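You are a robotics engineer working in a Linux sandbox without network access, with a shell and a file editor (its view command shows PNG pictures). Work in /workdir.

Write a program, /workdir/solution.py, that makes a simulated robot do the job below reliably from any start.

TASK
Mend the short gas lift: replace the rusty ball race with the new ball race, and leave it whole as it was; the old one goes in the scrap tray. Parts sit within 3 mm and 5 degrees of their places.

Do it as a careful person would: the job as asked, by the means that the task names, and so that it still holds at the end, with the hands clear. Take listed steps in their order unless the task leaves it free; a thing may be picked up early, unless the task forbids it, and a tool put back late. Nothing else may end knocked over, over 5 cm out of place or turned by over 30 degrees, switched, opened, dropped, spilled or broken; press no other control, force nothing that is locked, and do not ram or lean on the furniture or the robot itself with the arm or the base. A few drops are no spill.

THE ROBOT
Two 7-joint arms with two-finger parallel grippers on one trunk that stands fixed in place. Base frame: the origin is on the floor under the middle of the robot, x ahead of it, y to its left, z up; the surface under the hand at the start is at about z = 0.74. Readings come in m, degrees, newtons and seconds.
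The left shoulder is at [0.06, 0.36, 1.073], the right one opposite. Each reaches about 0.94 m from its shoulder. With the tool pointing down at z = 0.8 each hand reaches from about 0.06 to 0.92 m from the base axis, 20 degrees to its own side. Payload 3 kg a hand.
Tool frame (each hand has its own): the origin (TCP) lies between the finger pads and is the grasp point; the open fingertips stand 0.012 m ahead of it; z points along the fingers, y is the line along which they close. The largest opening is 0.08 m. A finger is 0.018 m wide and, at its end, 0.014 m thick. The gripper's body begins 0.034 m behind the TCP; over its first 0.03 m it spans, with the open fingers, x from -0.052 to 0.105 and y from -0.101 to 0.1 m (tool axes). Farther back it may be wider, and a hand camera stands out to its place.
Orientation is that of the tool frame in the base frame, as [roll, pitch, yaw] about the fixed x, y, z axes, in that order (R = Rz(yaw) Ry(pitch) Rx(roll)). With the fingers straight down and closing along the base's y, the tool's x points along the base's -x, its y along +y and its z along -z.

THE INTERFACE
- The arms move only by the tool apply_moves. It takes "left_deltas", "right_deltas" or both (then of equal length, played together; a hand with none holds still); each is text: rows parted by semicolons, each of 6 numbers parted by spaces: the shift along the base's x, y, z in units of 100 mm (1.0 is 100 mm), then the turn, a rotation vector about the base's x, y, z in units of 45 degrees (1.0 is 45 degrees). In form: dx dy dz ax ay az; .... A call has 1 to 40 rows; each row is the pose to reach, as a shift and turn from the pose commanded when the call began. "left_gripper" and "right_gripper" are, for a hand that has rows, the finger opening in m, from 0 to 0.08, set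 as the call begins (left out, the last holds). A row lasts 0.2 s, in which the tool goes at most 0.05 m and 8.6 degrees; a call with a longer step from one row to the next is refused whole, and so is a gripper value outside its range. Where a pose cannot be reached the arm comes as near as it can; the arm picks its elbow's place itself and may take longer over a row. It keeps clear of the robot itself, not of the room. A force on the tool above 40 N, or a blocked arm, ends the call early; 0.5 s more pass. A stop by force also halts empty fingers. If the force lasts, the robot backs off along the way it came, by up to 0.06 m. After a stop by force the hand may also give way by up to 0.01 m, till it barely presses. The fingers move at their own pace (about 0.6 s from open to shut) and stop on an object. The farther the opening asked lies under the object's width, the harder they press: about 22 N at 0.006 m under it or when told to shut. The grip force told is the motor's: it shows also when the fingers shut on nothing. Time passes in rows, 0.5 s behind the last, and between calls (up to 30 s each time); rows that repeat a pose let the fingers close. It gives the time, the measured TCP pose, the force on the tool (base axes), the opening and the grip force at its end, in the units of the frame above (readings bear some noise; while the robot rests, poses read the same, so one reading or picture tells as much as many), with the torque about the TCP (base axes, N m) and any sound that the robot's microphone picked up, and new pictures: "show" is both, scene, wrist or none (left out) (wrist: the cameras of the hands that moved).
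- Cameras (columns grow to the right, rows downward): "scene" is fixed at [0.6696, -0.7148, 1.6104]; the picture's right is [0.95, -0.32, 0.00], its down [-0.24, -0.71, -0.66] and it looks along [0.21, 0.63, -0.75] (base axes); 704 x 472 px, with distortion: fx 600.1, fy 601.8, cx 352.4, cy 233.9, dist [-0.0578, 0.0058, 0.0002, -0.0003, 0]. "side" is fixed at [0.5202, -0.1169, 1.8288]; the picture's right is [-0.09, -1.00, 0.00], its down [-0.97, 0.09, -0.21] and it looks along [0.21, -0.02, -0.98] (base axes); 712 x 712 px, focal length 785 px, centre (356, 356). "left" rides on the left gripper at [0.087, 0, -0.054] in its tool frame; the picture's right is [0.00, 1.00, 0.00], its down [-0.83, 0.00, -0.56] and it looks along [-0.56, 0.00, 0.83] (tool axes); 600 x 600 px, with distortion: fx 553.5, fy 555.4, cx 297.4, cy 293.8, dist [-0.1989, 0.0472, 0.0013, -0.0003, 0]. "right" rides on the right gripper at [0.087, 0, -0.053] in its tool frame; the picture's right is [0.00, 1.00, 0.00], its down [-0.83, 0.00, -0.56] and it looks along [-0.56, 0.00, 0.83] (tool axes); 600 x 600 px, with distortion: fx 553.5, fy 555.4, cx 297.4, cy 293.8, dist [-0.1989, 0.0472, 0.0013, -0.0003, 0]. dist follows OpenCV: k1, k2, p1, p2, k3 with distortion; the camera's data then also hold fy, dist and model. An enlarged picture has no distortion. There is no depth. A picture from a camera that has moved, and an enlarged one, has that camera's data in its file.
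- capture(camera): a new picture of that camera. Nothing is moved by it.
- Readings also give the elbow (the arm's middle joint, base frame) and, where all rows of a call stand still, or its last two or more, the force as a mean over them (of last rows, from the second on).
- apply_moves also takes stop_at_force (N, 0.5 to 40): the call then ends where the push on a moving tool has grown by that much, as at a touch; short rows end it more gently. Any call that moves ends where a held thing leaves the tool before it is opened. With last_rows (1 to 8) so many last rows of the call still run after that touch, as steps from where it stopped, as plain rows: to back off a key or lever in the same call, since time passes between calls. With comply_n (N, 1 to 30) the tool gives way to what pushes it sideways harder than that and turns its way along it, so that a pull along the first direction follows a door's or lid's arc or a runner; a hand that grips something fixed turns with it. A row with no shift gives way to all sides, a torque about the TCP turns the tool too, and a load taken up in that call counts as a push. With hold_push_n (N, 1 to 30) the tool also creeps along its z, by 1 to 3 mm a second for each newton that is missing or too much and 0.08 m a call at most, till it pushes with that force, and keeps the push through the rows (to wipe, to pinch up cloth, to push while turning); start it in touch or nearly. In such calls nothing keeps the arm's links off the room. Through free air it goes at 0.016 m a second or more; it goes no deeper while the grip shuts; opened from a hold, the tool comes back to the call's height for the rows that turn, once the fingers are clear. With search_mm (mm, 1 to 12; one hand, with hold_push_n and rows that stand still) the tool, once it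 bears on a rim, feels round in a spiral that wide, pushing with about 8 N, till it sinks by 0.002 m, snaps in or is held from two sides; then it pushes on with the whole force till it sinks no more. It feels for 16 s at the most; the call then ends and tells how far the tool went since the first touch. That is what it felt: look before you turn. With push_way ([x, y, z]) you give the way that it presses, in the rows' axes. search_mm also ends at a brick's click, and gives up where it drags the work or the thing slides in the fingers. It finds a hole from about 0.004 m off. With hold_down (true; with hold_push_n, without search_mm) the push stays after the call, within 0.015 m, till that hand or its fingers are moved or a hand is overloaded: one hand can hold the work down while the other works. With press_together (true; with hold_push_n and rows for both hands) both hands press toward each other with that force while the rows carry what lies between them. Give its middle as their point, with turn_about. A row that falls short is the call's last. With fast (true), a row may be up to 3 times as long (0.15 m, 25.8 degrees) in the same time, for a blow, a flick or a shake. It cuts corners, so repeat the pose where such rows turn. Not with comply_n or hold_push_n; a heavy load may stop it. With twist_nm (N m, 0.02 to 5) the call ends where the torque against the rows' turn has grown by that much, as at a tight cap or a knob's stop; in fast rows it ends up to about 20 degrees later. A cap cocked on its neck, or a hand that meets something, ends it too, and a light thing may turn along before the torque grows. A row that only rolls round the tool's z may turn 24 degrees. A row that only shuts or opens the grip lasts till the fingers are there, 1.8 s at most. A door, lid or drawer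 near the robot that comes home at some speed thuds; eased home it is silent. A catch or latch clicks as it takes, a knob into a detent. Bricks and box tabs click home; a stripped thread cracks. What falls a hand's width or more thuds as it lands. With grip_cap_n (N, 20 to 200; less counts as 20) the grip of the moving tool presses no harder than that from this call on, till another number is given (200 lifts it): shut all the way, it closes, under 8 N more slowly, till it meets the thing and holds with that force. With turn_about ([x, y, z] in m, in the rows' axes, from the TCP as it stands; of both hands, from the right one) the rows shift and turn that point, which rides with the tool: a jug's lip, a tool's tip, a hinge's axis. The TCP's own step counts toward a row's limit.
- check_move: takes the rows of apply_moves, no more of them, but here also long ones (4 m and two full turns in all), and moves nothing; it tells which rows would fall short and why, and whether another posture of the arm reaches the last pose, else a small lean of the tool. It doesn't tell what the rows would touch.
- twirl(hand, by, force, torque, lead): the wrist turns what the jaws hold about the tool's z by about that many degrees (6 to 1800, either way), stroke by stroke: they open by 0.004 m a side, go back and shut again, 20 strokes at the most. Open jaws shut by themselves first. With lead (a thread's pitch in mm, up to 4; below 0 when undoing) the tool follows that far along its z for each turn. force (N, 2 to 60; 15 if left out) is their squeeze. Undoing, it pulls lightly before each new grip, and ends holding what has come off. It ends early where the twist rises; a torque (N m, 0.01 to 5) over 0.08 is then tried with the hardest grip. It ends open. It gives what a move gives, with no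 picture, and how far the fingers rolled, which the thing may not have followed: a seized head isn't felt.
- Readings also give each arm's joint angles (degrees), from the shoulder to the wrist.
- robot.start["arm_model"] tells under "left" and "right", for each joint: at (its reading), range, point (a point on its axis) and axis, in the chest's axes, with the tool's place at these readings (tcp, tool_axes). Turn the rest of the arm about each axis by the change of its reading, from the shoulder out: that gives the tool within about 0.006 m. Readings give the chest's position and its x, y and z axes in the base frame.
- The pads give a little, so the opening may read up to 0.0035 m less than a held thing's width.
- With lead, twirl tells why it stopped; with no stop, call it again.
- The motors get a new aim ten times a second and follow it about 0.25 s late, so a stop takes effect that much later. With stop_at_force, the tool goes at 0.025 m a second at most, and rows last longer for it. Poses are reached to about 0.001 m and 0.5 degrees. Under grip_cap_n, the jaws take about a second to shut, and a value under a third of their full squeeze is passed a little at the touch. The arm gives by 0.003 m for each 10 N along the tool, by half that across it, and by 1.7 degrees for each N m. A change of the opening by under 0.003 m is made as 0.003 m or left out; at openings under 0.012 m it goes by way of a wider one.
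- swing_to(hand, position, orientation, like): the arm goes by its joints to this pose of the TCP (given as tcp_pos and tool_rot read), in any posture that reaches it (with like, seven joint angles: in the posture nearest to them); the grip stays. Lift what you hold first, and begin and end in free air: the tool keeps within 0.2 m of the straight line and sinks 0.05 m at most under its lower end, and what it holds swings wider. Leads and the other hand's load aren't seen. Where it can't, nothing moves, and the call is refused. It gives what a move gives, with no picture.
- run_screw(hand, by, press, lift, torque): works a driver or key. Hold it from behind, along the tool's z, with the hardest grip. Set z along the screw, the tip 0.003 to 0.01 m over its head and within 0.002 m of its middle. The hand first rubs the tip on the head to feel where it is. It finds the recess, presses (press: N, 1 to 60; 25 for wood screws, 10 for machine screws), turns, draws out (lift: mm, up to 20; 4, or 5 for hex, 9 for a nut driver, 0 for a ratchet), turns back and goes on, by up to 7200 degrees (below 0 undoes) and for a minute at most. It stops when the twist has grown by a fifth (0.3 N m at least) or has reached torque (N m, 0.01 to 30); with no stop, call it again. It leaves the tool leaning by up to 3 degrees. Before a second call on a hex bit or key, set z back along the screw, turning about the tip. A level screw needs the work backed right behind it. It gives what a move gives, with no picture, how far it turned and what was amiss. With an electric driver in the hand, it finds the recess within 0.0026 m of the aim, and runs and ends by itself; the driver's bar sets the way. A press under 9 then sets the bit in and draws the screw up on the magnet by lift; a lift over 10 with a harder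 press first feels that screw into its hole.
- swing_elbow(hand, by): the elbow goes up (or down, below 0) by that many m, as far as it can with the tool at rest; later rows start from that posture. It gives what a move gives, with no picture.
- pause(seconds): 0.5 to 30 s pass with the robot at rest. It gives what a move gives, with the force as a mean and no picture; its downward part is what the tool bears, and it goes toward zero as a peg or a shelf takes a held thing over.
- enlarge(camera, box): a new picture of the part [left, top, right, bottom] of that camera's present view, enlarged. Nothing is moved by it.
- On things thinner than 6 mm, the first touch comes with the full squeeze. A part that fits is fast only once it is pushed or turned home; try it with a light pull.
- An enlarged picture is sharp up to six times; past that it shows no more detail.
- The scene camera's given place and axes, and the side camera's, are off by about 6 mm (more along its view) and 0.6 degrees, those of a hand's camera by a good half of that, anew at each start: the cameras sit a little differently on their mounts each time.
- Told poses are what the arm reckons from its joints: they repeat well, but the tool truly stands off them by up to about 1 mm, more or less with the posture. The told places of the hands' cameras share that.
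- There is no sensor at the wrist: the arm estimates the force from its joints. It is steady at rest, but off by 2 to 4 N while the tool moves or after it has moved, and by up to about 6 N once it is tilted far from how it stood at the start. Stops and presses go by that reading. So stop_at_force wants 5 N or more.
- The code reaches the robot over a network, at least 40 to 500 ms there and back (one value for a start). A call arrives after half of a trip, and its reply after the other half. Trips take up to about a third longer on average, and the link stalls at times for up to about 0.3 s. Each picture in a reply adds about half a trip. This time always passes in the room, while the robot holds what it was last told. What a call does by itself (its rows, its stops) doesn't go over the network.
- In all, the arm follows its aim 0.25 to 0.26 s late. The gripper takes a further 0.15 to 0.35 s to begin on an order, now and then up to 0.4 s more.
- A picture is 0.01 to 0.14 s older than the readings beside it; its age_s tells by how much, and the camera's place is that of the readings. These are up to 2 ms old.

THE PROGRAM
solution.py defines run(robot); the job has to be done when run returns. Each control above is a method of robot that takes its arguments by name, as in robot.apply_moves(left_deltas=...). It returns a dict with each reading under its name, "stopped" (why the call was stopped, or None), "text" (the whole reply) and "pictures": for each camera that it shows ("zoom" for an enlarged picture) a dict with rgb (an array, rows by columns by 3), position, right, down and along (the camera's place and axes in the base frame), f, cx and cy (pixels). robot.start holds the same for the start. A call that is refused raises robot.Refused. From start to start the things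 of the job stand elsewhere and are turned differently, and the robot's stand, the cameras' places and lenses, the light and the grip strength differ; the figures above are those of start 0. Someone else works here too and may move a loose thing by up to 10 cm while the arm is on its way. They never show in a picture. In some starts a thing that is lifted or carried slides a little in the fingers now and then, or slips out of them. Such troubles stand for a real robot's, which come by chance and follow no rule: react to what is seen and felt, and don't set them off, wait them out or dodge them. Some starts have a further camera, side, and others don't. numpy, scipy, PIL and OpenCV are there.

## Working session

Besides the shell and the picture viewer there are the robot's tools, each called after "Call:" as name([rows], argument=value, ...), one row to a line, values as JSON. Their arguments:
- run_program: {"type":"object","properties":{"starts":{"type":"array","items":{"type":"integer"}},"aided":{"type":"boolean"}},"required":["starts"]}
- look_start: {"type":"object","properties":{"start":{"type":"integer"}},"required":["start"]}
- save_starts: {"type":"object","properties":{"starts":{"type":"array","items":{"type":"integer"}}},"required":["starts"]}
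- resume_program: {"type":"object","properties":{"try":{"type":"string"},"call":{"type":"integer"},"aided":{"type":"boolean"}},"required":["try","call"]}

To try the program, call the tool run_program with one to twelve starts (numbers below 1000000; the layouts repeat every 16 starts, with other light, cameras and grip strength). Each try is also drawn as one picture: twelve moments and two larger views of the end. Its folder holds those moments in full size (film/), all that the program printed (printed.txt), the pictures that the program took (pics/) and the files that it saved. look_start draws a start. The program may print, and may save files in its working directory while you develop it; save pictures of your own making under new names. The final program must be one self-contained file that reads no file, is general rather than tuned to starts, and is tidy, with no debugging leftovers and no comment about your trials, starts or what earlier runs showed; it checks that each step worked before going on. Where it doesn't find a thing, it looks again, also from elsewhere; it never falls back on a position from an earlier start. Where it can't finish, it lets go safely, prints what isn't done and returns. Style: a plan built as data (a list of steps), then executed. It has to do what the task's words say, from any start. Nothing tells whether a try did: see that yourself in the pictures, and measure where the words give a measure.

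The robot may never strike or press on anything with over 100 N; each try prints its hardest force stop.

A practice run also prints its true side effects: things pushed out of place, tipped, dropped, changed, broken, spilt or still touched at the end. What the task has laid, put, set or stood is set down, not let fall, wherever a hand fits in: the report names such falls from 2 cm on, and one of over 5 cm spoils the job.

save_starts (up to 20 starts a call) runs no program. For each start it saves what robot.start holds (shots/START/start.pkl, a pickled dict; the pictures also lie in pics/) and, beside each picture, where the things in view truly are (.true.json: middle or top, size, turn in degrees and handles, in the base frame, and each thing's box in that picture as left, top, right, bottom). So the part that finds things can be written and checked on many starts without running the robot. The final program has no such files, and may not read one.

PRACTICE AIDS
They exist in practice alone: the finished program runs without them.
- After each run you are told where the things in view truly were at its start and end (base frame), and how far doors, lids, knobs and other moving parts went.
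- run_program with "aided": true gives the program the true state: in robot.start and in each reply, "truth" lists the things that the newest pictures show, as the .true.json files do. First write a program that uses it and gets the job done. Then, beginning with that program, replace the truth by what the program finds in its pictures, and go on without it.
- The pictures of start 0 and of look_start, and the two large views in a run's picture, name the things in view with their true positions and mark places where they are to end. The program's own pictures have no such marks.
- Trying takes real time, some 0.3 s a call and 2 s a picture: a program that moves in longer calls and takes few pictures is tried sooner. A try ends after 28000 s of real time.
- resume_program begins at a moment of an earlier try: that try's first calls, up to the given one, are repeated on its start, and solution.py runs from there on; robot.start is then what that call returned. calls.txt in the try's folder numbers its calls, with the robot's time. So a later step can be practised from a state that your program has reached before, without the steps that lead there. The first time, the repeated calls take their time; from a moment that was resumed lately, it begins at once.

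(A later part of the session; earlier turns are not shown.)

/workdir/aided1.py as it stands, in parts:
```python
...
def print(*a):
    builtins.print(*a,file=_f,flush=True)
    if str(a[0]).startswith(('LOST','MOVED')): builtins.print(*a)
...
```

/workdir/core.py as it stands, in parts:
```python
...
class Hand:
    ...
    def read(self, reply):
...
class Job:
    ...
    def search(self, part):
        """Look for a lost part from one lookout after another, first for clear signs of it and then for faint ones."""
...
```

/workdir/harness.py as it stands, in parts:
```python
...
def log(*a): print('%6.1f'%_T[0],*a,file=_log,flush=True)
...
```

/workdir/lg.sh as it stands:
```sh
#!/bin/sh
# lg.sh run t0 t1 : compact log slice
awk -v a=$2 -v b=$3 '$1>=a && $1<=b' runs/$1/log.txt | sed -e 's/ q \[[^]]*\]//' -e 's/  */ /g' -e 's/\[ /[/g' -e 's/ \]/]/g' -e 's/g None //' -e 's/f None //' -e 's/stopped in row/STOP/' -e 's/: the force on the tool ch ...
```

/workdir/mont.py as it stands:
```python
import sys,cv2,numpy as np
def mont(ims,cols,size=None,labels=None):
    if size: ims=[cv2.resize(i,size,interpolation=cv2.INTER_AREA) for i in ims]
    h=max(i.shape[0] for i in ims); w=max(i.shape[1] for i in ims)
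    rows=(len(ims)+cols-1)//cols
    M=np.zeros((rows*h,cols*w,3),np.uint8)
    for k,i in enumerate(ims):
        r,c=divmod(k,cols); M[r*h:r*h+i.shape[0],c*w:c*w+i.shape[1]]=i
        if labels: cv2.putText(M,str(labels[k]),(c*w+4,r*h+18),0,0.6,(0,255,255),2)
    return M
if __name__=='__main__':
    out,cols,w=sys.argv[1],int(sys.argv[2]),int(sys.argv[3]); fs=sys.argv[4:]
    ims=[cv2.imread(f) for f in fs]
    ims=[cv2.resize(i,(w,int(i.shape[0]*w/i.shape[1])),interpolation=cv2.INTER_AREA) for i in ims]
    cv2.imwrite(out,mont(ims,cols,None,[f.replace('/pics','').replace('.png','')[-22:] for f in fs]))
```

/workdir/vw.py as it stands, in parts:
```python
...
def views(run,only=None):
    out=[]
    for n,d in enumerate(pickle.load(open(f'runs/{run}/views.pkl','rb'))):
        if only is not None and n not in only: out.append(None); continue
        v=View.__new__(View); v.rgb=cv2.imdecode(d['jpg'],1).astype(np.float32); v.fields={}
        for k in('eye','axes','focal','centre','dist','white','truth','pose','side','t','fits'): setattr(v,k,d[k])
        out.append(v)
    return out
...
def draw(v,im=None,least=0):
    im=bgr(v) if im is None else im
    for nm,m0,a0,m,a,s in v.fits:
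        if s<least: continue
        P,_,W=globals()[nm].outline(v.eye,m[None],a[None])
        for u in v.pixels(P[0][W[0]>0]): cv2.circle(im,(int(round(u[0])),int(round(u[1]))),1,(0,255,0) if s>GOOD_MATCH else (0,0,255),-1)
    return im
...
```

```bash
cd /workdir && ./lg.sh 012_start116 130 153 220 | grep -v suspect | head -30; echo; ./lg.sh 012_start120 126 133 220;  ./lg.sh 012_start120 205 225 220 | grep -v suspect| head -24; ./lg.sh 012_start122 305 309 220
```

```text
 132.5 l n 12 [0.4497 0.3802 1.15] [180. 0. -180.] F [0.7, 1.2, 1.6] w 0.0617 
 136.3 r n 14 g 0.0452 [0.666 -0.0251 0.9524] [-180. 0. 180.] F [1.5, 0.7, -1.7] w 0.0451 
 136.3 fit v26 WASHER [0.665 -0.0249 0.8972] [0. 0. 1.] m 0.45 d [-1. 0.9 0.5] col [0.03 -0.05 -0.09] TRUE thrust washer err [0. 0.1 0.2] tilt 0 0.3s
 136.3 fit v26 WASHER [0.6651 -0.0249 0.8972] [0. 0. 1.] m 0.45 d [-1. 0.9 0.5] col [0.03 -0.05 -0.09] TRUE thrust washer err [0.1 0.1 0.2] tilt 0 0.3s
 136.3 SETBACK the part is not where it was
 136.3 SEARCH upper washer [0.666 -0.0258 0.8967]
 142.1 r n 7 g 0.08 [0.5703 -0.1002 1.0997] [180. 0. -180.] F [0.3, -0.3, -2.6] w 0.08 
 142.1 fit v28 WASHER [0.6648 -0.024 0.8982] [0. 0. 1.] m 0.55 d [-1.2 1.8 -1.5] col [0.03 -0.05 -0.] TRUE thrust washer err [-0.2 1. 1.2] tilt 0 0.4s
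 142.1 fit v28 WASHER [0.6612 -0.0257 0.9032] [0.03 0.01 1.] m 0.41 d [-4.8 0.1 -6.5] col [0.03 -0.05 -0.] TRUE thrust washer err [-3.8 -0.7 6.2] tilt 0 0.3s
 142.1 fit v28 WASHER [0.6643 -0.0285 0.9132] [-0.17 0.25 0.95] m 0.08 d [-1.8 -2.7 -6.5] col [0.01 -0.03 -0.] 0.3s
 142.1 fit v28 WASHER [0.6706 -0.0225 0.9323] [0. 0. 1.] m 0.02 d [4.6 3.2 2.6] col [0.01 -0.02 0.04] 0.3s
 142.1 fit v28 WASHER [0.6644 -0.0246 0.9397] [0. 0. 1.] m 0.03 d [-1.6 1.2 0.] col [0.01 -0.02 0.04] 0.3s
 142.1 found upper washer [0.6648 -0.024 0.8982] [0. 0. 1.] 2s
 142.1 TAKE upper washer bay [0.6648 -0.024 0.8982] [0. 0. 1.]
 142.1 plan upper washer bay right [0.6648 -0.024 0.9083 0. 0. 0.] 0.1s
 147.1 r n 7 g 0.0452 [0.665 -0.0237 0.9521] [-180. -0. 180.] F [0.9, -0.6, -0.3] w 0.0449 
 147.1 fit v29 WASHER [0.6651 -0.0248 0.8972] [0. 0. 1.] m 0.43 d [0.2 -0.8 -1.] col [0.03 -0.05 -0.12] TRUE thrust washer err [0.1 0.2 0.2] tilt 0 0.3s
 147.1 fit v29 WASHER [0.665 -0.0248 0.8972] [0. 0. 1.] m 0.43 d [0.2 -0.8 -0.9] col [0.03 -0.05 -0.12] TRUE thrust washer err [0. 0.2 0.2] tilt 0 0.3s
 147.1 SETBACK the part is not where it was
 147.1 SEARCH upper washer [0.6648 -0.024 0.8982]
 152.9 r n 7 g 0.08 [0.5697 -0.1007 1.1003] [180. 0. -180.] F [1.5, 0.3, -0.3] w 0.08 
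 152.9 fit v31 WASHER [0.6648 -0.024 0.8983] [0. 0. 1.] m 0.56 d [-1.3 1.8 -1.4] col [0.03 -0.05 -0.06] TRUE thrust washer err [-0.2 1. 1.3] tilt 0 0.3s
 152.9 fit v31 WASHER [0.6613 -0.0257 0.9032] [0.03 0.01 1.] m 0.42 d [-4.7 0.1 -6.5] col [0.03 -0.05 -0.06] TRUE thrust washer err [-3.7 -0.7 6.2] tilt 0 0.3s
 152.9 fit v31 WASHER [0.6609 -0.0258 0.9133] [-0.32 -0.19 0.93] m 0.11 d [-5.1 -0. -6.4] col [0.02 -0.04 -0.06] 0.3s
 152.9 fit v31 WASHER [0.6704 -0.025 0.929] [0. 0. 1.] m 0.03 d [4.4 0.8 -0.7] col [0.01 -0.02 -0.03] 0.3s
 152.9 fit v31 WASHER [0.6682 -0.0216 0.9345] [0. 0. 1.] m 0.02 d [2.1 4.2 -5.2] col [0.01 -0.02 -0.02] 0.3s
 152.9 found upper washer [0.6648 -0.024 0.8983] [0. 0. 1.] 2s
 152.9 TAKE upper washer bay [0.6648 -0.024 0.8983] [0. 0. 1.]
 152.9 plan upper washer bay right [0.6648 -0.024 0.9084 0. 0. 0.] 0.1s

 126.9 l n 19 [0.4495 0.3803 1.1499] [180. 0. 180.] F [0.1, -0.4, -0.8] w 0.0618 
 131.8 r n 18 g 0.0452 [0.7156 0.0754 0.953] [-180. 5. -150.] F [1.2, -0.6, 0.6] w 0.0449 
 131.8 fit v22 WASHER [0.7153 0.074 0.8974] [0. 0. 1.] m 0.44 d [0.2 -1.1 0.2] col [0.04 -0.07 -0.12] TRUE thrust washer err [0.3 -1. 0.4] tilt 0 0.4s
 131.8 fit v22 WASHER [0.7153 0.074 0.8974] [0. 0. 1.] m 0.44 d [0.2 -1.1 0.2] col [0.04 -0.07 -0.11] TRUE thrust washer err [0.3 -1. 0.4] tilt 0 0.3s
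 131.8 SETBACK the part is not where it was
 131.8 SEARCH upper washer [0.7151 0.0752 0.8973]
 207.7 r n 11 [0.4501 -0.3798 1.1502] [180. 0. -180.] F [-0.4, -0.6, 2.1] w 0.0801 
 212.0 l n 14 g 0.0436 [0.7152 0.0735 0.9529] [180. 0. 180.] F [-0.2, 1.2, 0.7] w 0.0438 
 212.0 fit v32 RACE [0.7146 0.0749 0.8904] [0. 0. 1.] m 0.43 d [-0.6 0.9 0.4] col [0.38 -0.36 -0.64] TRUE rusty ball race err [-0.4 -0.1 0.4] tilt 0 0.4s
 212.0 fit v32 RACE [0.7146 0.0749 0.8905] [0. 0. 1.] m 0.42 d [-0.7 0.9 0.5] col [0.38 -0.36 -0.64] TRUE rusty ball race err [-0.4 -0.1 0.5] tilt 0 0.3s
 212.0 SETBACK the part is not where it was
 212.0 SEARCH rusty race [0.7152 0.074 0.89]
 218.1 l n 7 g 0.08 [0.57 0.1001 1.1001] [-180. 0. -180.] F [-0.3, -0.2, -0.2] w 0.0799 
 218.1 fit v34 RACE [0.7144 0.0759 0.8893] [0. 0. 1.] m 0.51 d [-0.8 1.9 -3.7] col [0.38 -0.36 -0.59] TRUE rusty ball race err [-0.6 0.9 -0.7] tilt 0 0.3s
 218.1 fit v34 RACE [0.7102 0.0771 0.8965] [0.32 0.05 0.95] m 0.18 d [-5. 3.1 -6.5] col [0.38 -0.35 -0.54] 0.3s
 218.1 fit v34 RACE [0.7127 0.0751 0.9088] [-0.23 0.39 0.89] m 0.09 d [-2.6 1.1 -4.2] col [0.03 -0.01 -0.18] 0.3s
 218.1 fit v34 RACE [0.7158 0.0762 0.9167] [0.02 -0.06 1.] m 0.08 d [0.5 2.2 -6.4] col [-0. -0. 0.15] 0.3s
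 218.1 fit v34 RACE [0.7102 0.0765 0.9395] [0. 0. 1.] m 0.03 d [-5. 2.5 6.5] col [-0.01 -0. 0.13] 0.3s
 218.1 found rusty race [0.7144 0.0759 0.8893] [0. 0. 1.] 2s
 218.1 TAKE rusty race tray [0.7144 0.0759 0.8893] [0. 0. 1.]
 218.1 plan rusty race tray left [0.7144 0.0759 0.8996 0. 0. 0.] 0.1s
 224.0 l n 7 g 0.0436 [0.7137 0.0759 0.953] [180. -0. 180.] F [-1.0, 0.6, -0.9] w 0.0438 
 224.0 fit v35 RACE [0.7146 0.0751 0.8905] [0. 0. 1.] m 0.45 d [0.2 -0.8 1.1] col [0.38 -0.36 -0.74] TRUE rusty ball race err [-0.4 0.1 0.5] tilt 0 0.4s
 224.0 fit v35 RACE [0.7147 0.0751 0.8904] [0. 0. 1.] m 0.45 d [0.3 -0.8 1.1] col [0.38 -0.36 -0.74] TRUE rusty ball race err [-0.3 0.1 0.4] tilt 0 0.4s
 224.0 SETBACK the part is not where it was
 224.0 SEARCH rusty race [0.7144 0.0759 0.8893]
 306.2 r n 1 g 0.0376 [0.6654 -0.1248 0.8999] [-180. 0. -165.] F [-0.1, 1.7, 0.5] w 0.0372 
 307.7 r n 3 [0.6656 -0.1249 0.9516] [-180. 0. -165.] F [0.5, -0.4, -0.7] w 0.0372 
 307.7 fit v48 RACE [0.6657 -0.1256 0.8898] [0. 0. 1.] m 0.43 d [-0.1 -0.7 0.5] col [-0.41 -0.38 -0.74] TRUE ball race err [0.7 -0.6 -0.2] tilt 0 0.4s
 307.7 fit v48 RACE [0.6657 -0.1256 0.8898] [0. 0. 1.] m 0.43 d [-0.1 -0.7 0.5] col [-0.41 -0.38 -0.74] TRUE ball race err [0.7 -0.6 -0.2] tilt 0 0.4s
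 307.7 SETBACK the part is not where it was
 307.7 SEARCH new race [0.6658 -0.1249 0.8892]
```

```bash
cd /workdir && python3 - <<'E'
from vw import *
ims=[];lab=[]
for run,ids in (('012_start116',[26,28]),('012_start120',[22,32]),('012_start122',[48]),('010_start2',[26])):
    V=views(run,ids)
    for k in ids:
        v=V[k]; v.fits=v.fits[:1]; ims.append(draw(v)); lab.append(f'{run[4:]} v{k} {v.rgb.shape[0]} m{v.fits[0][5]:.2f}')
cv2.imwrite('v/a.png',mont(ims,3,(600,600),lab))
E
python3 - <<'E'
import glob,re,numpy as np
# distribution of matches of correct fits by run
for r in sorted(glob.glob('/workdir/runs/01[012]_*')):
    m=[]
    for l in open(r+'/log.txt'):
        x=re.search(r'fit v\d+ (\w+) .* m (\S+) d.*err \[([^\]]*)\]',l)
        if x and np.abs(np.array(x.group(3).split(),float)).max()<1.6: m.append(float(x.group(2)))
    print(r[-12:],len(m),np.percentile(m,[0,10,50,90]).round(2))
E
```

```text
/010_start10 55 [0.5  0.56 0.63 0.77]
/010_start12 41 [0.48 0.53 0.6  0.74]
/010_start13 10 [0.59 0.62 0.67 0.76]
/010_start14 69 [0.43 0.5  0.6  0.76]
/010_start15 40 [0.47 0.51 0.64 0.79]
s/010_start2 39 [0.46 0.5  0.59 0.73]
s/010_start5 43 [0.52 0.57 0.65 0.79]
s/010_start6 39 [0.49 0.53 0.59 0.72]
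s/010_start7 44 [0.46 0.49 0.58 0.79]
s/010_start9 41 [0.47 0.52 0.64 0.74]
011_start102 41 [0.54 0.57 0.66 0.76]
011_start103 51 [0.44 0.49 0.59 0.76]
011_start104 2 [0.56 0.56 0.58 0.6 ]
011_start105 25 [0.41 0.54 0.61 0.77]
011_start106 10 [0.54 0.55 0.62 0.69]
011_start107 15 [0.59 0.59 0.63 0.79]
011_start108 2 [0.57 0.57 0.6  0.62]
011_start109 39 [0.55 0.58 0.67 0.8 ]
011_start110 18 [0.5  0.54 0.64 0.73]
011_start111 31 [0.45 0.52 0.64 0.76]
011_start112 12 [0.56 0.56 0.64 0.77]
011_start113 64 [0.51 0.55 0.62 0.82]
012_start114 18 [0.36 0.39 0.6  0.72]
012_start115 48 [0.48 0.51 0.61 0.76]
012_start116 55 [0.43 0.45 0.57 0.69]
012_start117 48 [0.45 0.53 0.64 0.77]
012_start118 58 [0.37 0.51 0.54 0.68]
012_start119 43 [0.52 0.56 0.62 0.78]
012_start120 65 [0.41 0.44 0.53 0.68]
012_start121 17 [0.37 0.39 0.56 0.74]
012_start122 44 [0.42 0.46 0.57 0.7 ]
012_start123 30 [0.47 0.53 0.62 0.8 ]
012_start124 33 [0.46 0.56 0.66 0.79]
012_start125 15 [0.53 0.57 0.6  0.73]
```

View /workdir/v/a.png

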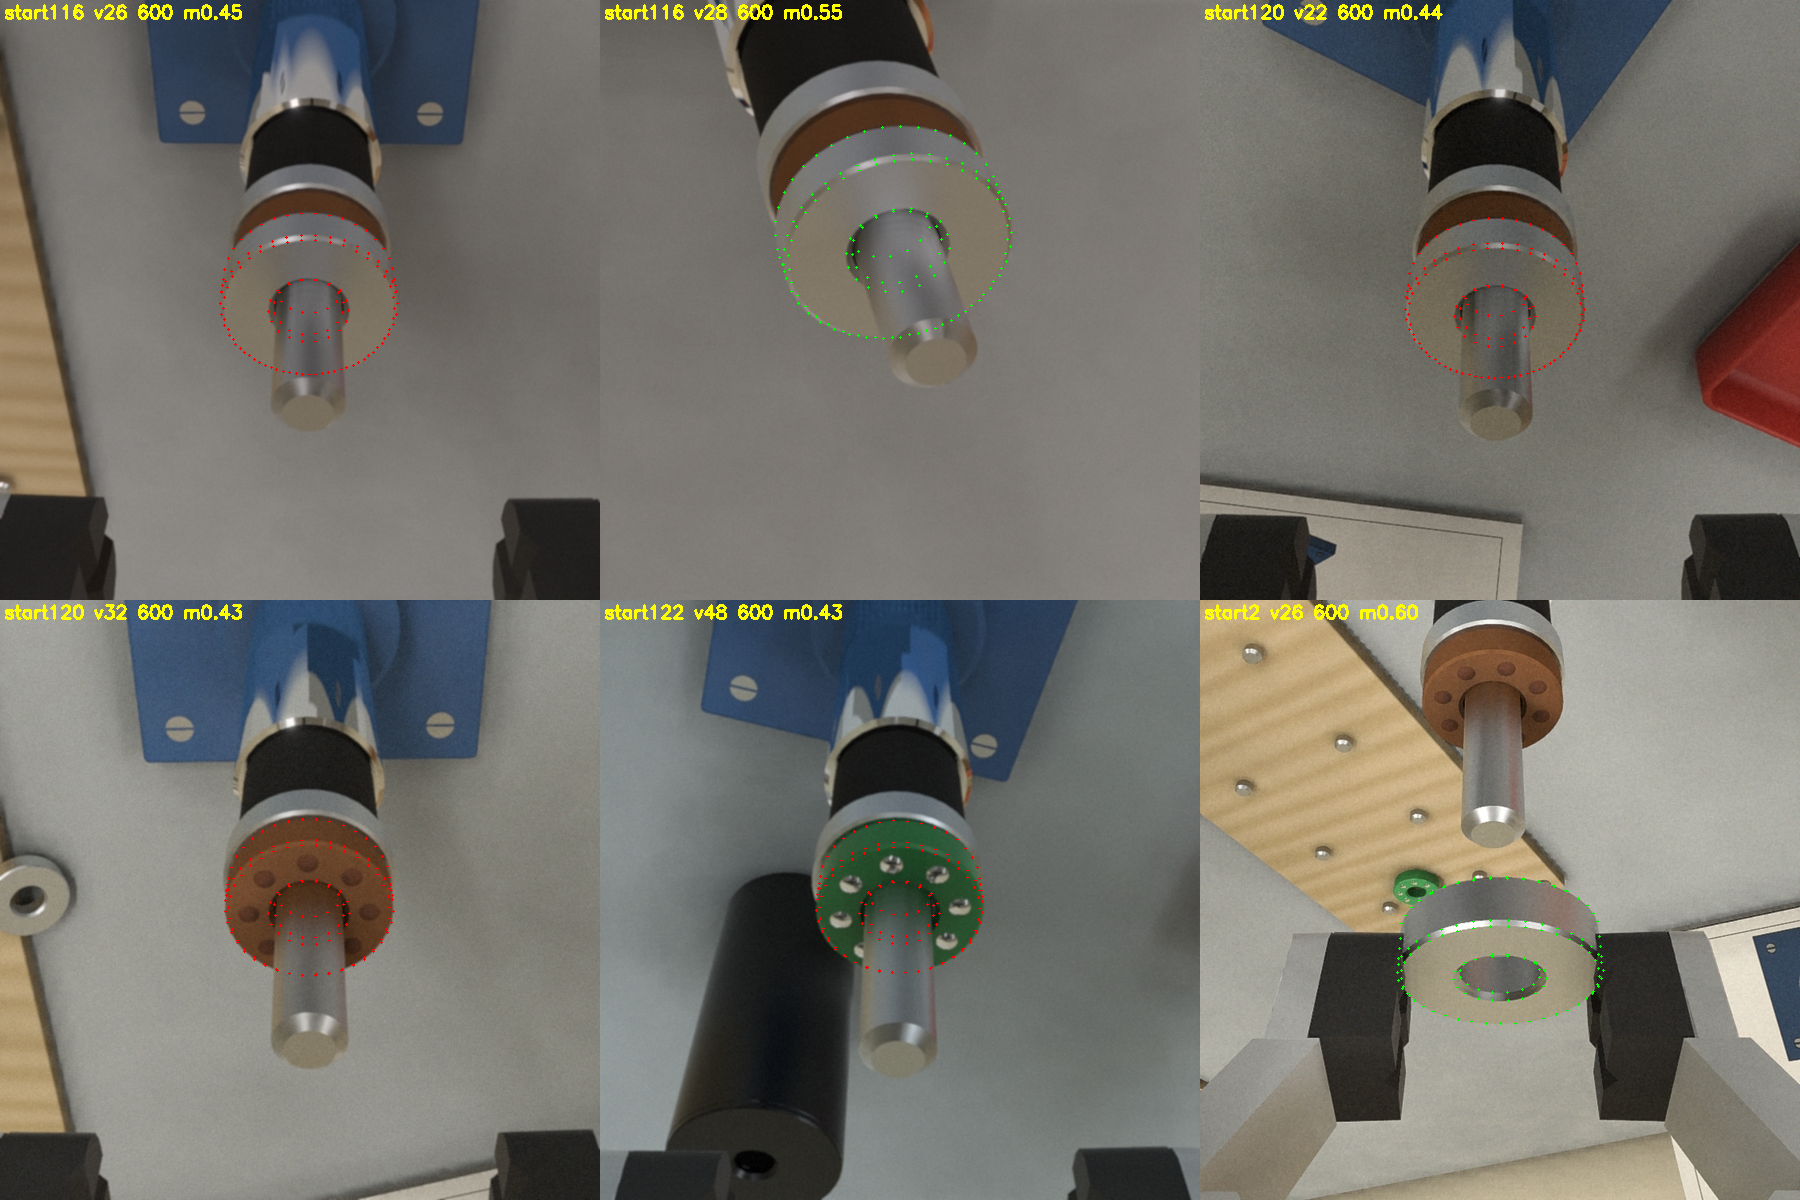

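```bash
cd /workdir && cat > t15.py <<'E'
# show the accepted sighting of each 'found' in a run
from vw import *
import sys,re
ims=[];lab=[]
for spec in sys.argv[1:]:
    run,ts=spec.split(':'); L=open(f'runs/{run}/log.txt').read().splitlines()
    for t in ts.split(','):
        i=next(k for k,l in enumerate(L) if l.split()[0]==t and ' found ' in l)
        mid=np.array(re.search(r'\[([^\]]*)\]',L[i]).group(1).split(),float)
        j=next(k for k in range(i,0,-1) if 'fit v' in L[k] and np.abs(np.array(re.search(r'\[([^\]]*)\]',L[k]).group(1).split(),float)-mid).max()<2e-4)
        n=int(L[j].split('fit v')[1].split()[0]); v=views(run,[n])[n]
        v.fits=[min(v.fits,key=lambda f:np.linalg.norm(f[3]-mid))]; ims.append(draw(v)); lab.append(f'{run[9:]} t{t} v{n} m{v.fits[0][5]:.2f}'); print(L[j][:200])
cv2.imwrite('v/a.png',mont(ims,4,(480,480),lab))
E
python3 t15.py 012_start114:203.9,385.3,431.6 012_start119:136.6 012_start124:512.2 012_start125:171.8 012_start121:143.4,225.7 012_start123:297.6 012_start118:142.9,324.9 012_start120:411.3
```

```text
 203.9     fit v29 WASHER [ 0.7092 -0.021   0.7583] [-0.3   0.95  0.01] m 0.47 d [  6.2 -12.1  -1.7] col [-0.01  0.01  0.1 ] TRUE outer tube err [-73.8  33.  -34.7] tilt 0 0.3s
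 385.3     fit v45 WASHER [ 0.8132 -0.0247  0.7586] [-0.24  0.97 -0.  ] m 0.46 d [-6.  -6.  -1.3] col [ 0.   -0.   -0.78] TRUE outer tube err [ 30.2  29.3 -34.4] tilt 0 0.3s
 431.6     fit v48 WASHER [0.6968 0.0017 0.7537] [-0.46  0.89 -0.01] m 0.45 d [-4.3 10.7 -6.2] col [-0.07  0.11 -0.17] TRUE retaining cap err [ 58.8 -93.3   2.7] tilt 90 0.4s
 136.6     fit v27 WASHER [ 0.8314 -0.1114  0.7507] [ 0.04  1.   -0.  ] m 0.46 d [ 0.8  2.1 -8.6] col [ 0.02 -0.03 -0.67] TRUE outer tube err [ 48.4 -27.4 -42.3] tilt 0 0.2s
 512.2     fit v77 WASHER [ 1.0615 -0.2657  0.7637] [ 0.13  0.97 -0.2 ] m 0.62 d [9.9 6.7 3.9] col [ 0.03 -0.03  0.3 ] TRUE retaining cap err [373.5  58.3  16.7] tilt 0 0.3s
 171.8     fit v27 WASHER [0.639  0.1355 0.7498] [0.01 0.02 1.  ] m 0.67 d [-3.9 13.   0. ] col [ 0.03 -0.04 -0.05] TRUE thrust washer err [ 0.  -5.5  6.8] tilt 0 0.3s
 143.4     fit v24 TUBE [0.7841 0.0378 0.7624] [ 0.01 -1.    0.03] m 0.68 d [  8.5 -15.8  -8.7] col [ 0.03 -0.02 -1.25] TRUE outer tube err [ 4.1 -1.2 -2.6] tilt 90 0.4s
 225.7     fit v31 TUBE [0.7994 0.0506 0.7915] [ 0.  0. -1.] m 0.64 d [-11.5  12.4  -7.3] col [ 0.01 -0.01 -1.24] TRUE outer tube err [ 2.4 -1.4 -1.5] tilt 180 0.5s
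 297.6     fit v44 TUBE [0.6242 0.0452 0.7643] [ 0.68 -0.73  0.  ] m 0.61 d [12.7 -6.4 -6.6] col [ 0.04 -0.04 -1.26] TRUE outer tube err [ 4.2 -0.8 -0.7] tilt 90 0.4s
 142.9     fit v21 TUBE [ 0.8092 -0.0343  0.7644] [ 0.23 -0.97 -0.01] m 0.57 d [ 0.4 13.5 -6.4] col [ 0.03 -0.03 -1.28] TRUE outer tube err [ 3.2 -2.3 -0.6] tilt 90 0.4s
 324.9     fit v44 RACE [ 0.6546 -0.0597  0.7587] [0.02 0.33 0.94] m 0.46 d [ 0.7 -2.7  8.9] col [-0.68 -0.45 -0.58] TRUE ball race err [ 1.6 -3.7 -5.3] tilt 58 0.3s
 411.3     fit v64 TUBE [0.7569 0.1557 0.7623] [-0.83  0.55 -0.  ] m 0.60 d [ 22.  -13.4  -8.8] col [ 0.04 -0.05 -1.13] TRUE outer tube err [-1.1  0.7 -1.7] tilt 90 0.4s
```

View /workdir/v/a.png

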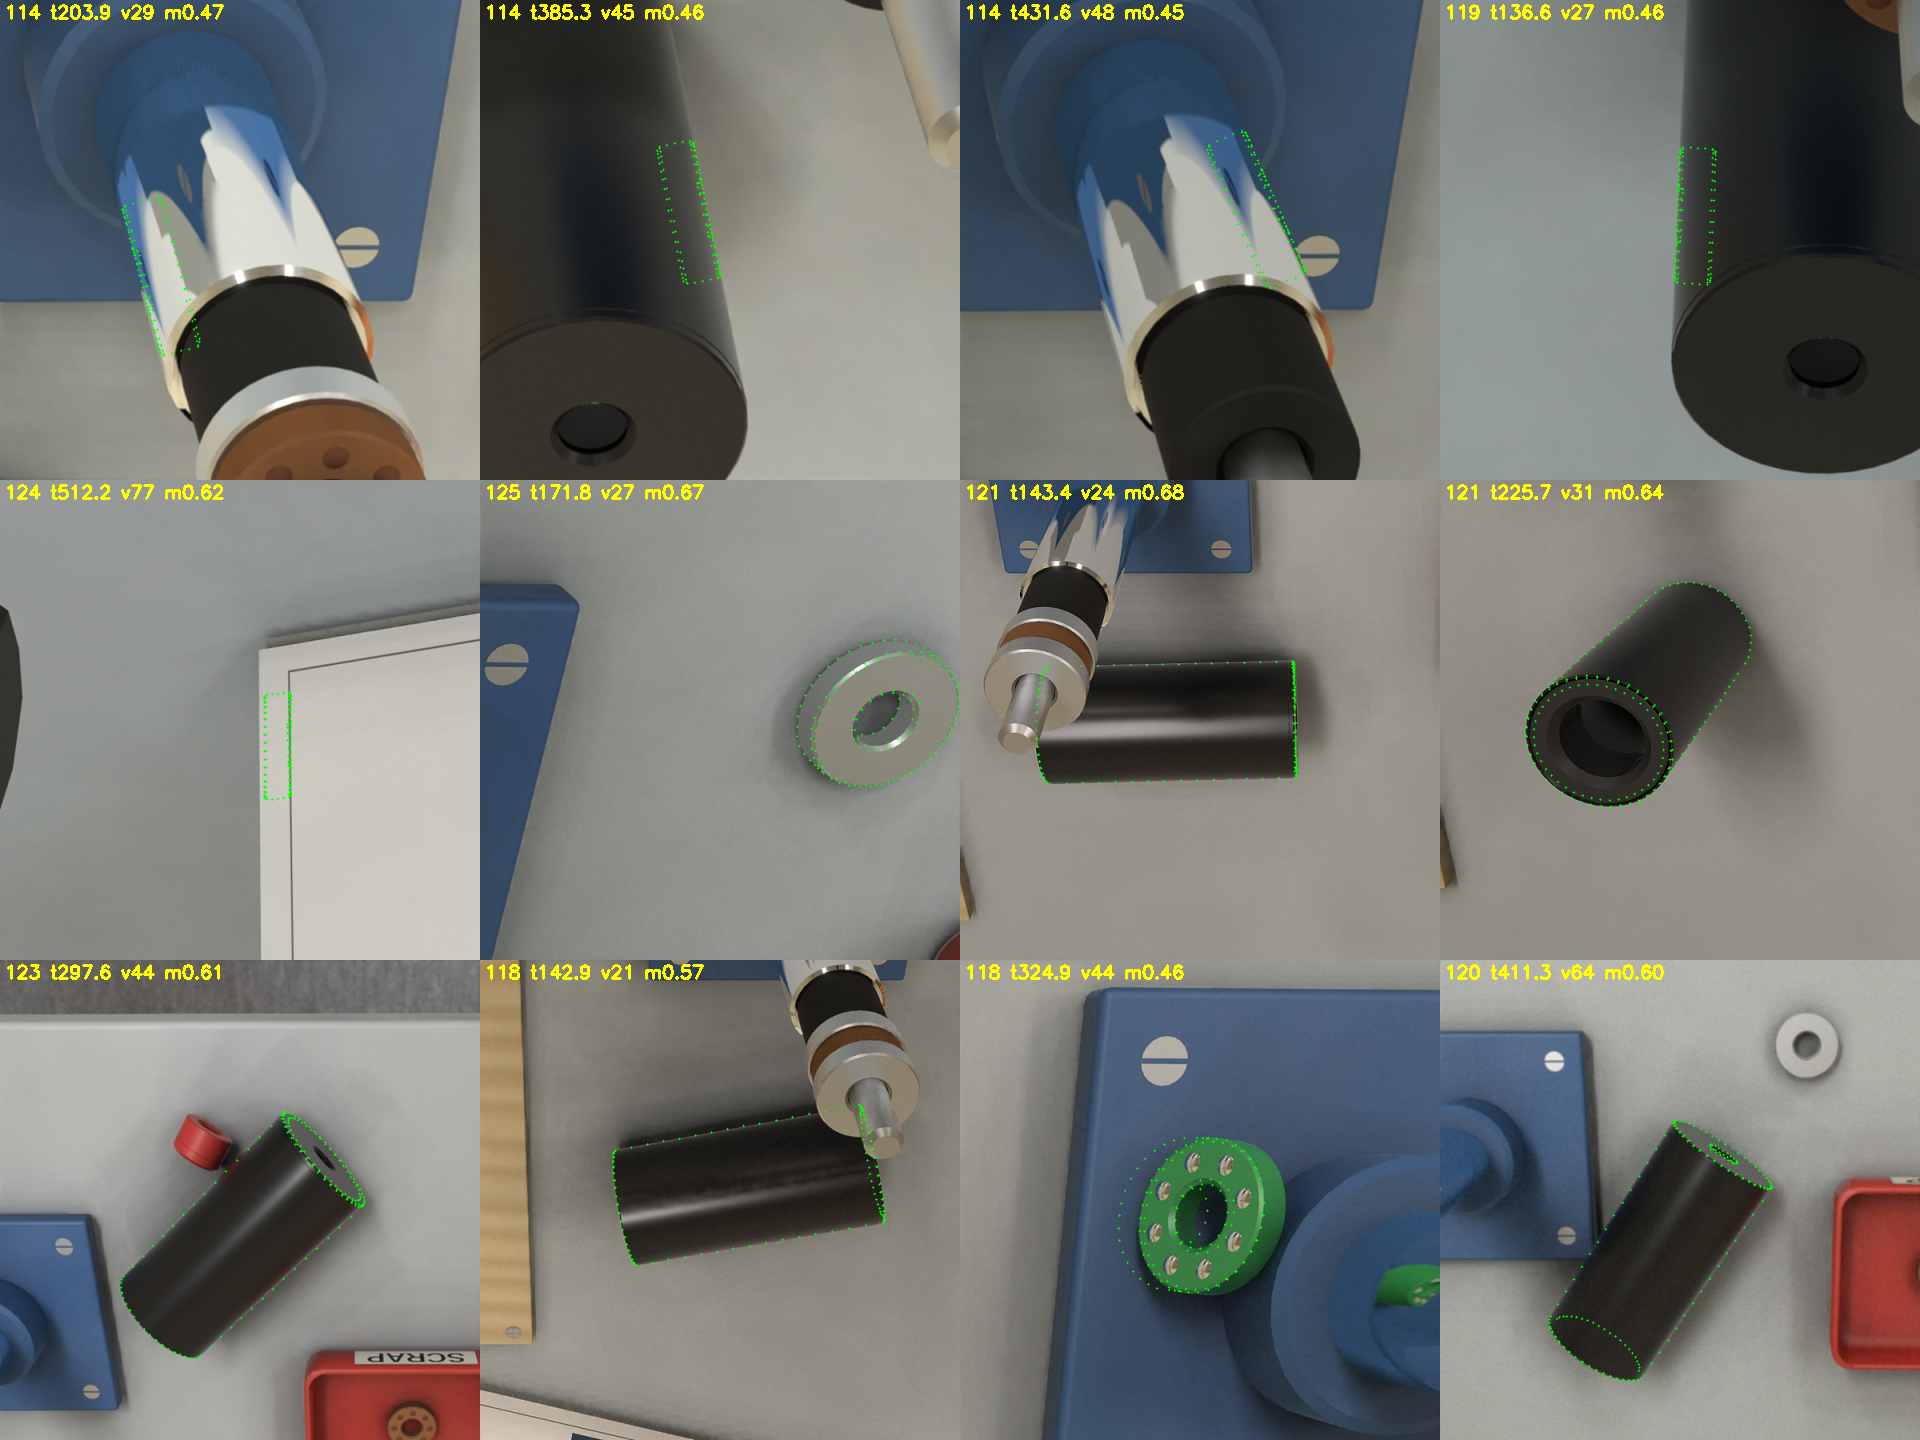

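```bash
cd /workdir && ./lg.sh 012_start125 48 66 230 | grep -v suspect; echo; ./lg.sh 012_start119 136.6 152 230 | grep -v "suspect\|fit v"; echo; ./lg.sh 012_start120 461.9 537 230 | grep -v "suspect"| grep -v "fit v7[0-9].* m 0.[0-3]"|tail -42; echo;  grep -n "40 N\|hardest" runs/012_start118/log.txt | cut -c1-260 | head
```

```text
 49.4 r n 14 [0.6662 0.0245 0.9531] [180. 0. 180.] F [0.2, 0.3, -0.1] w 0.0214 pop 
 49.4 PUT cap bay bay [0.688 -0.276 0.74]
 49.4 fit v11 CAP [0.666 0.0241 0.9463] [-0.01 -0. 1.] m 0.57 d [-0.3 -0.4 -0.6] col [0.75 -0.08 -0.99] TRUE retaining cap err [1. 0.1 0.3] tilt 0 0.3s
 58.7 r n 40 [0.8119 -0.0216 0.9115] [-179. -63. 24.] F [1.2, -0.9, -2.3] w 0.0214 
 61.5 r n 10 [0.8226 -0.0235 0.8243] [178. -70. 46.] F [0.3, -0.1, -1.0] w 0.0214 STOP 10 (right hand): the force on the tool passed its limit at 40 N (the readin 
 61.5 SETBACK the arm did not get where it was sent
 61.5 PUT cap bay bay [0.688 -0.276 0.74]
 61.5 fit v12 CAP [0.8272 -0.0179 0.8223] [-0.67 -0.66 0.35] m 0.60 d [0.3 0.9 0.1] col [0.83 -0.1 -0.88] TRUE retaining cap err [0.2 1.1 0.3] tilt 69 0.3s

 136.6 r n 8 g 0.08 [0.57 -0.0995 1.0998] [-180. 0. -180.] F [0.3, -0.5, -0.5] w 0.0801 
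 136.6 found upper washer [0.8314 -0.1114 0.7507] [-0.04 -1. 0.] 6s
 136.6 TAKE upper washer bay [0.8314 -0.1114 0.7507] [-0.0445 -0.999 0.0048]
 136.6 plan upper washer bay None None 0.0s
 136.6 DRAG upper washer [0.8314 -0.1114 0.7507] [-0.04 -1. 0.]
 149.1 r n 25 g 0.04 [0.8319 -0.1131 0.8524] [-180. -40. 90.] F [0.7, 0.0, 2.5] w 0.04 STOP 25 (right hand): the force on the tool passed its limit at 40 N (the readin 
 149.1 SETBACK the arm did not get where it was sent
 150.2 r n 1 g 0.05 [0.8317 -0.1131 0.8524] [-180. -40. 90.] F [0.4, 1.3, 0.7] w 0.0497 
 151.6 r n 4 [0.8321 -0.1131 0.8914] [-180. -40. 90.] F [0.2, 0.6, -0.8] w 0.0499 
 151.6 TAKE upper washer bay [0.8314 -0.1114 0.7507] [-0.0445 -0.999 0.0048]
 151.6 plan upper washer bay None None 0.0s
 151.6 DRAG upper washer [0.8314 -0.1114 0.7507] [-0.04 -1. 0.]

 461.9 fit v68 TUBE [0.7539 0.1817 0.7723] [-0.13 -0.99 -0.06] m 0.30 d [-6.1 22.3 1.2] col [0.01 -0.01 -0.46] 0.4s
 461.9 fit v68 TUBE [0.7764 0.1795 0.7623] [0.01 -1. -0.07] m 0.50 d [16.4 20.2 -8.8] col [0.01 -0.01 -0.49] TRUE outer tube err [-5.6 33.5 -1.7] tilt 90 0.4s
 461.9 fit v68 TUBE [0.7624 0.183 0.7788] [0.17 -0.98 -0.03] m 0.34 d [2.4 23.7 7.7] col [0.02 -0.01 -0.5] 0.4s
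 461.9 fit v68 TUBE [0.7739 0.1483 0.7778] [0.96 -0.17 0.21] m 0.27 d [13.9 -11. 6.7] col [0.05 -0.07 -1.27] 0.4s
 461.9 found tube [0.7814 0.1468 0.7622] [-1. 0. 0.] 6s
 461.9 TAKE tube rod [0.7814 0.1468 0.7622] [-1. 0. 0.]
 461.9 plan tube rod left [0.7814 0.1468 0.7622 -0. 10. 0.] 0.1s
 472.8 l n 14 g 0.0679 [0.7823 0.1468 0.8025] [-180. 10. -180.] F [-0.1, 1.1, -0.1] w 0.068 
 472.8 fit v69 TUBE [0.7827 0.1462 0.7636] [-1. 0. 0.] m 0.52 d [1.3 -0.5 1.4] col [0.04 -0.05 -1.11] TRUE outer tube err [0.7 0.2 -0.4] tilt 90 0.5s
 472.8 plan tube rod left [0.7827 0.1462 0.7636 0. 10. 0.] 0.1s
 476.5 l n 11 f 7 [0.7825 0.1458 0.7631] [180. 10. 180.] F [-0.1, 0.5, 1.1] w 0.068 
 478.3 l n 1 g 0.0 [0.7825 0.1459 0.7633] [180. 10. 180.] F [-0.8, 1.3, 1.2] w 0.0484 
 479.4 l n 2 [0.7825 0.1459 0.7633] [180. 10. 180.] F [-0.2, 0.5, 0.0] w 0.0484 
 481.1 l n 5 [0.7823 0.1462 0.7985] [180. 10. 180.] F [-0.4, -1.4, -2.6] w 0.0484 
 481.1 PUT tube rod bay [0.848 0.108 0.7402]
 481.1 fit v70 TUBE [0.7831 0.1464 0.7997] [-1. 0. -0.] m 0.41 d [0.8 0.2 1.2] col [0. -0. -1.26] TRUE outer tube err [1.1 0.4 0.7] tilt 90 0.6s
 492.7 l n 40 [0.7296 0.0893 1.0039] [180. -61. 14.] F [2.2, 0.9, -1.2] w 0.0484 
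 495.3 l n 10 [0.7188 0.0785 1.006] [-179. -76. -20.] F [0.8, -0.1, 2.2] w 0.0484 
 495.3 SETBACK the arm did not get where it was sent
 495.3 PUT tube rod bay [0.848 0.108 0.7402]
 495.3 fit v71 TUBE [0.7189 0.0779 1.0062] [0.07 -0.02 1.] m 0.43 d [0.1 -0.6 0.2] col [0.05 -0.09 -1.12] TRUE outer tube err [0.9 -0.1 1.2] tilt 4 0.6s
 499.6 l n 4 [0.7158 0.074 0.9919] [-179. -80. -16.] F [0.8, 0.7, -0.7] w 0.0484 
 499.6 fit v72 TUBE [0.7157 0.0734 0.9923] [-0. 0.01 1.] m 0.44 d [-0.1 -0.6 0.4] col [0.05 -0.09 -1.13] TRUE outer tube err [0.7 -0.6 1.3] tilt 0 0.6s
 505.5 l n 37 f 10 [0.7155 0.0725 0.9528] [178. -80. -13.] F [1.4, -0.2, 0.6] w 0.0484 
 505.5 SETBACK the arm did not get where it was sent
 505.5 PUT tube rod bay [0.848 0.108 0.7402]
 505.5 fit v73 TUBE [0.7157 0.0723 0.9533] [0. 0.01 1.] m 0.45 d [0.2 -0.2 0.5] col [0.05 -0.09 -1.07] TRUE outer tube err [0.7 -0.7 1.3] tilt 0 0.6s
 509.9 l n 5 [0.7166 0.0755 0.9928] [-179. -80. -16.] F [2.4, 0.5, 1.6] w 0.0484 
 509.9 fit v74 TUBE [0.7166 0.0753 0.9926] [-0. 0.01 1.] m 0.46 d [-0. -0.2 -0.2] col [0.05 -0.09 -1.02] TRUE outer tube err [1.6 -0.7 0.6] tilt 0 0.7s
 519.0 l n 37 f 10 [0.7164 0.0744 0.8529] [-180. -80. -15.] F [1.3, 0.0, 9.3] w 0.0484 
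 519.0 thread True [0.5 -0.5 0.4] [1.3 0. 9.3]
 520.5 l n 1 g 0.0619 [0.7165 0.0745 0.853] [-180. -80. -15.] F [2.2, -0.3, 2.9] w 0.0623 
 522.3 l n 6 [0.7157 0.0746 0.9488] [-179. -80. -15.] F [1.2, 0.3, 1.8] w 0.0623 
 522.3 SETBACK the part is not where it was
 522.3 SEARCH tube [0.7164 0.0742 0.8527]
 535.1 l n 40 g 0.08 [0.5733 0.0996 1.0963] [-180. -2. 175.] F [0.0, -0.7, -1.7] w 0.0801 
 536.2 l n 2 g 0.08 [0.5704 0.0999 1.1004] [-180. -0. 180.] F [0.2, 0.2, -1.2] w 0.0801 
 536.2 fit v77 TUBE [0.715 0.0761 0.8501] [0. 0. 1.] m 0.62 d [-0.9 1.4 -5.1] col [0.01 -0.01 -1.16] TRUE outer tube err [-0. 1.1 -1.9] tilt 0 0.5s
 536.2 found tube [0.715 0.0761 0.8501] [0. 0. 1.] 3s
 536.2 ==== STEP bring ('top washer', 'rod')
 536.2 TAKE top washer rod [0.6711 0.2196 0.7437] [0. 0. 1.]
 536.2 plan top washer rod left [0.6711 0.2196 0.7538 0. 0. 0.] 0.1s

177: 276.2   r n 1 g 0.0 f None [ 0.7642 -0.1773  0.7624] [ 180.   -0. -105.] F [0.1, 0.6, -1.0] w 0.0228 q [ -7  61  29  77 -33  51 -44] stopped in row 1 (right hand): the force on the tool passed its limit at 40 N (the reading  
```

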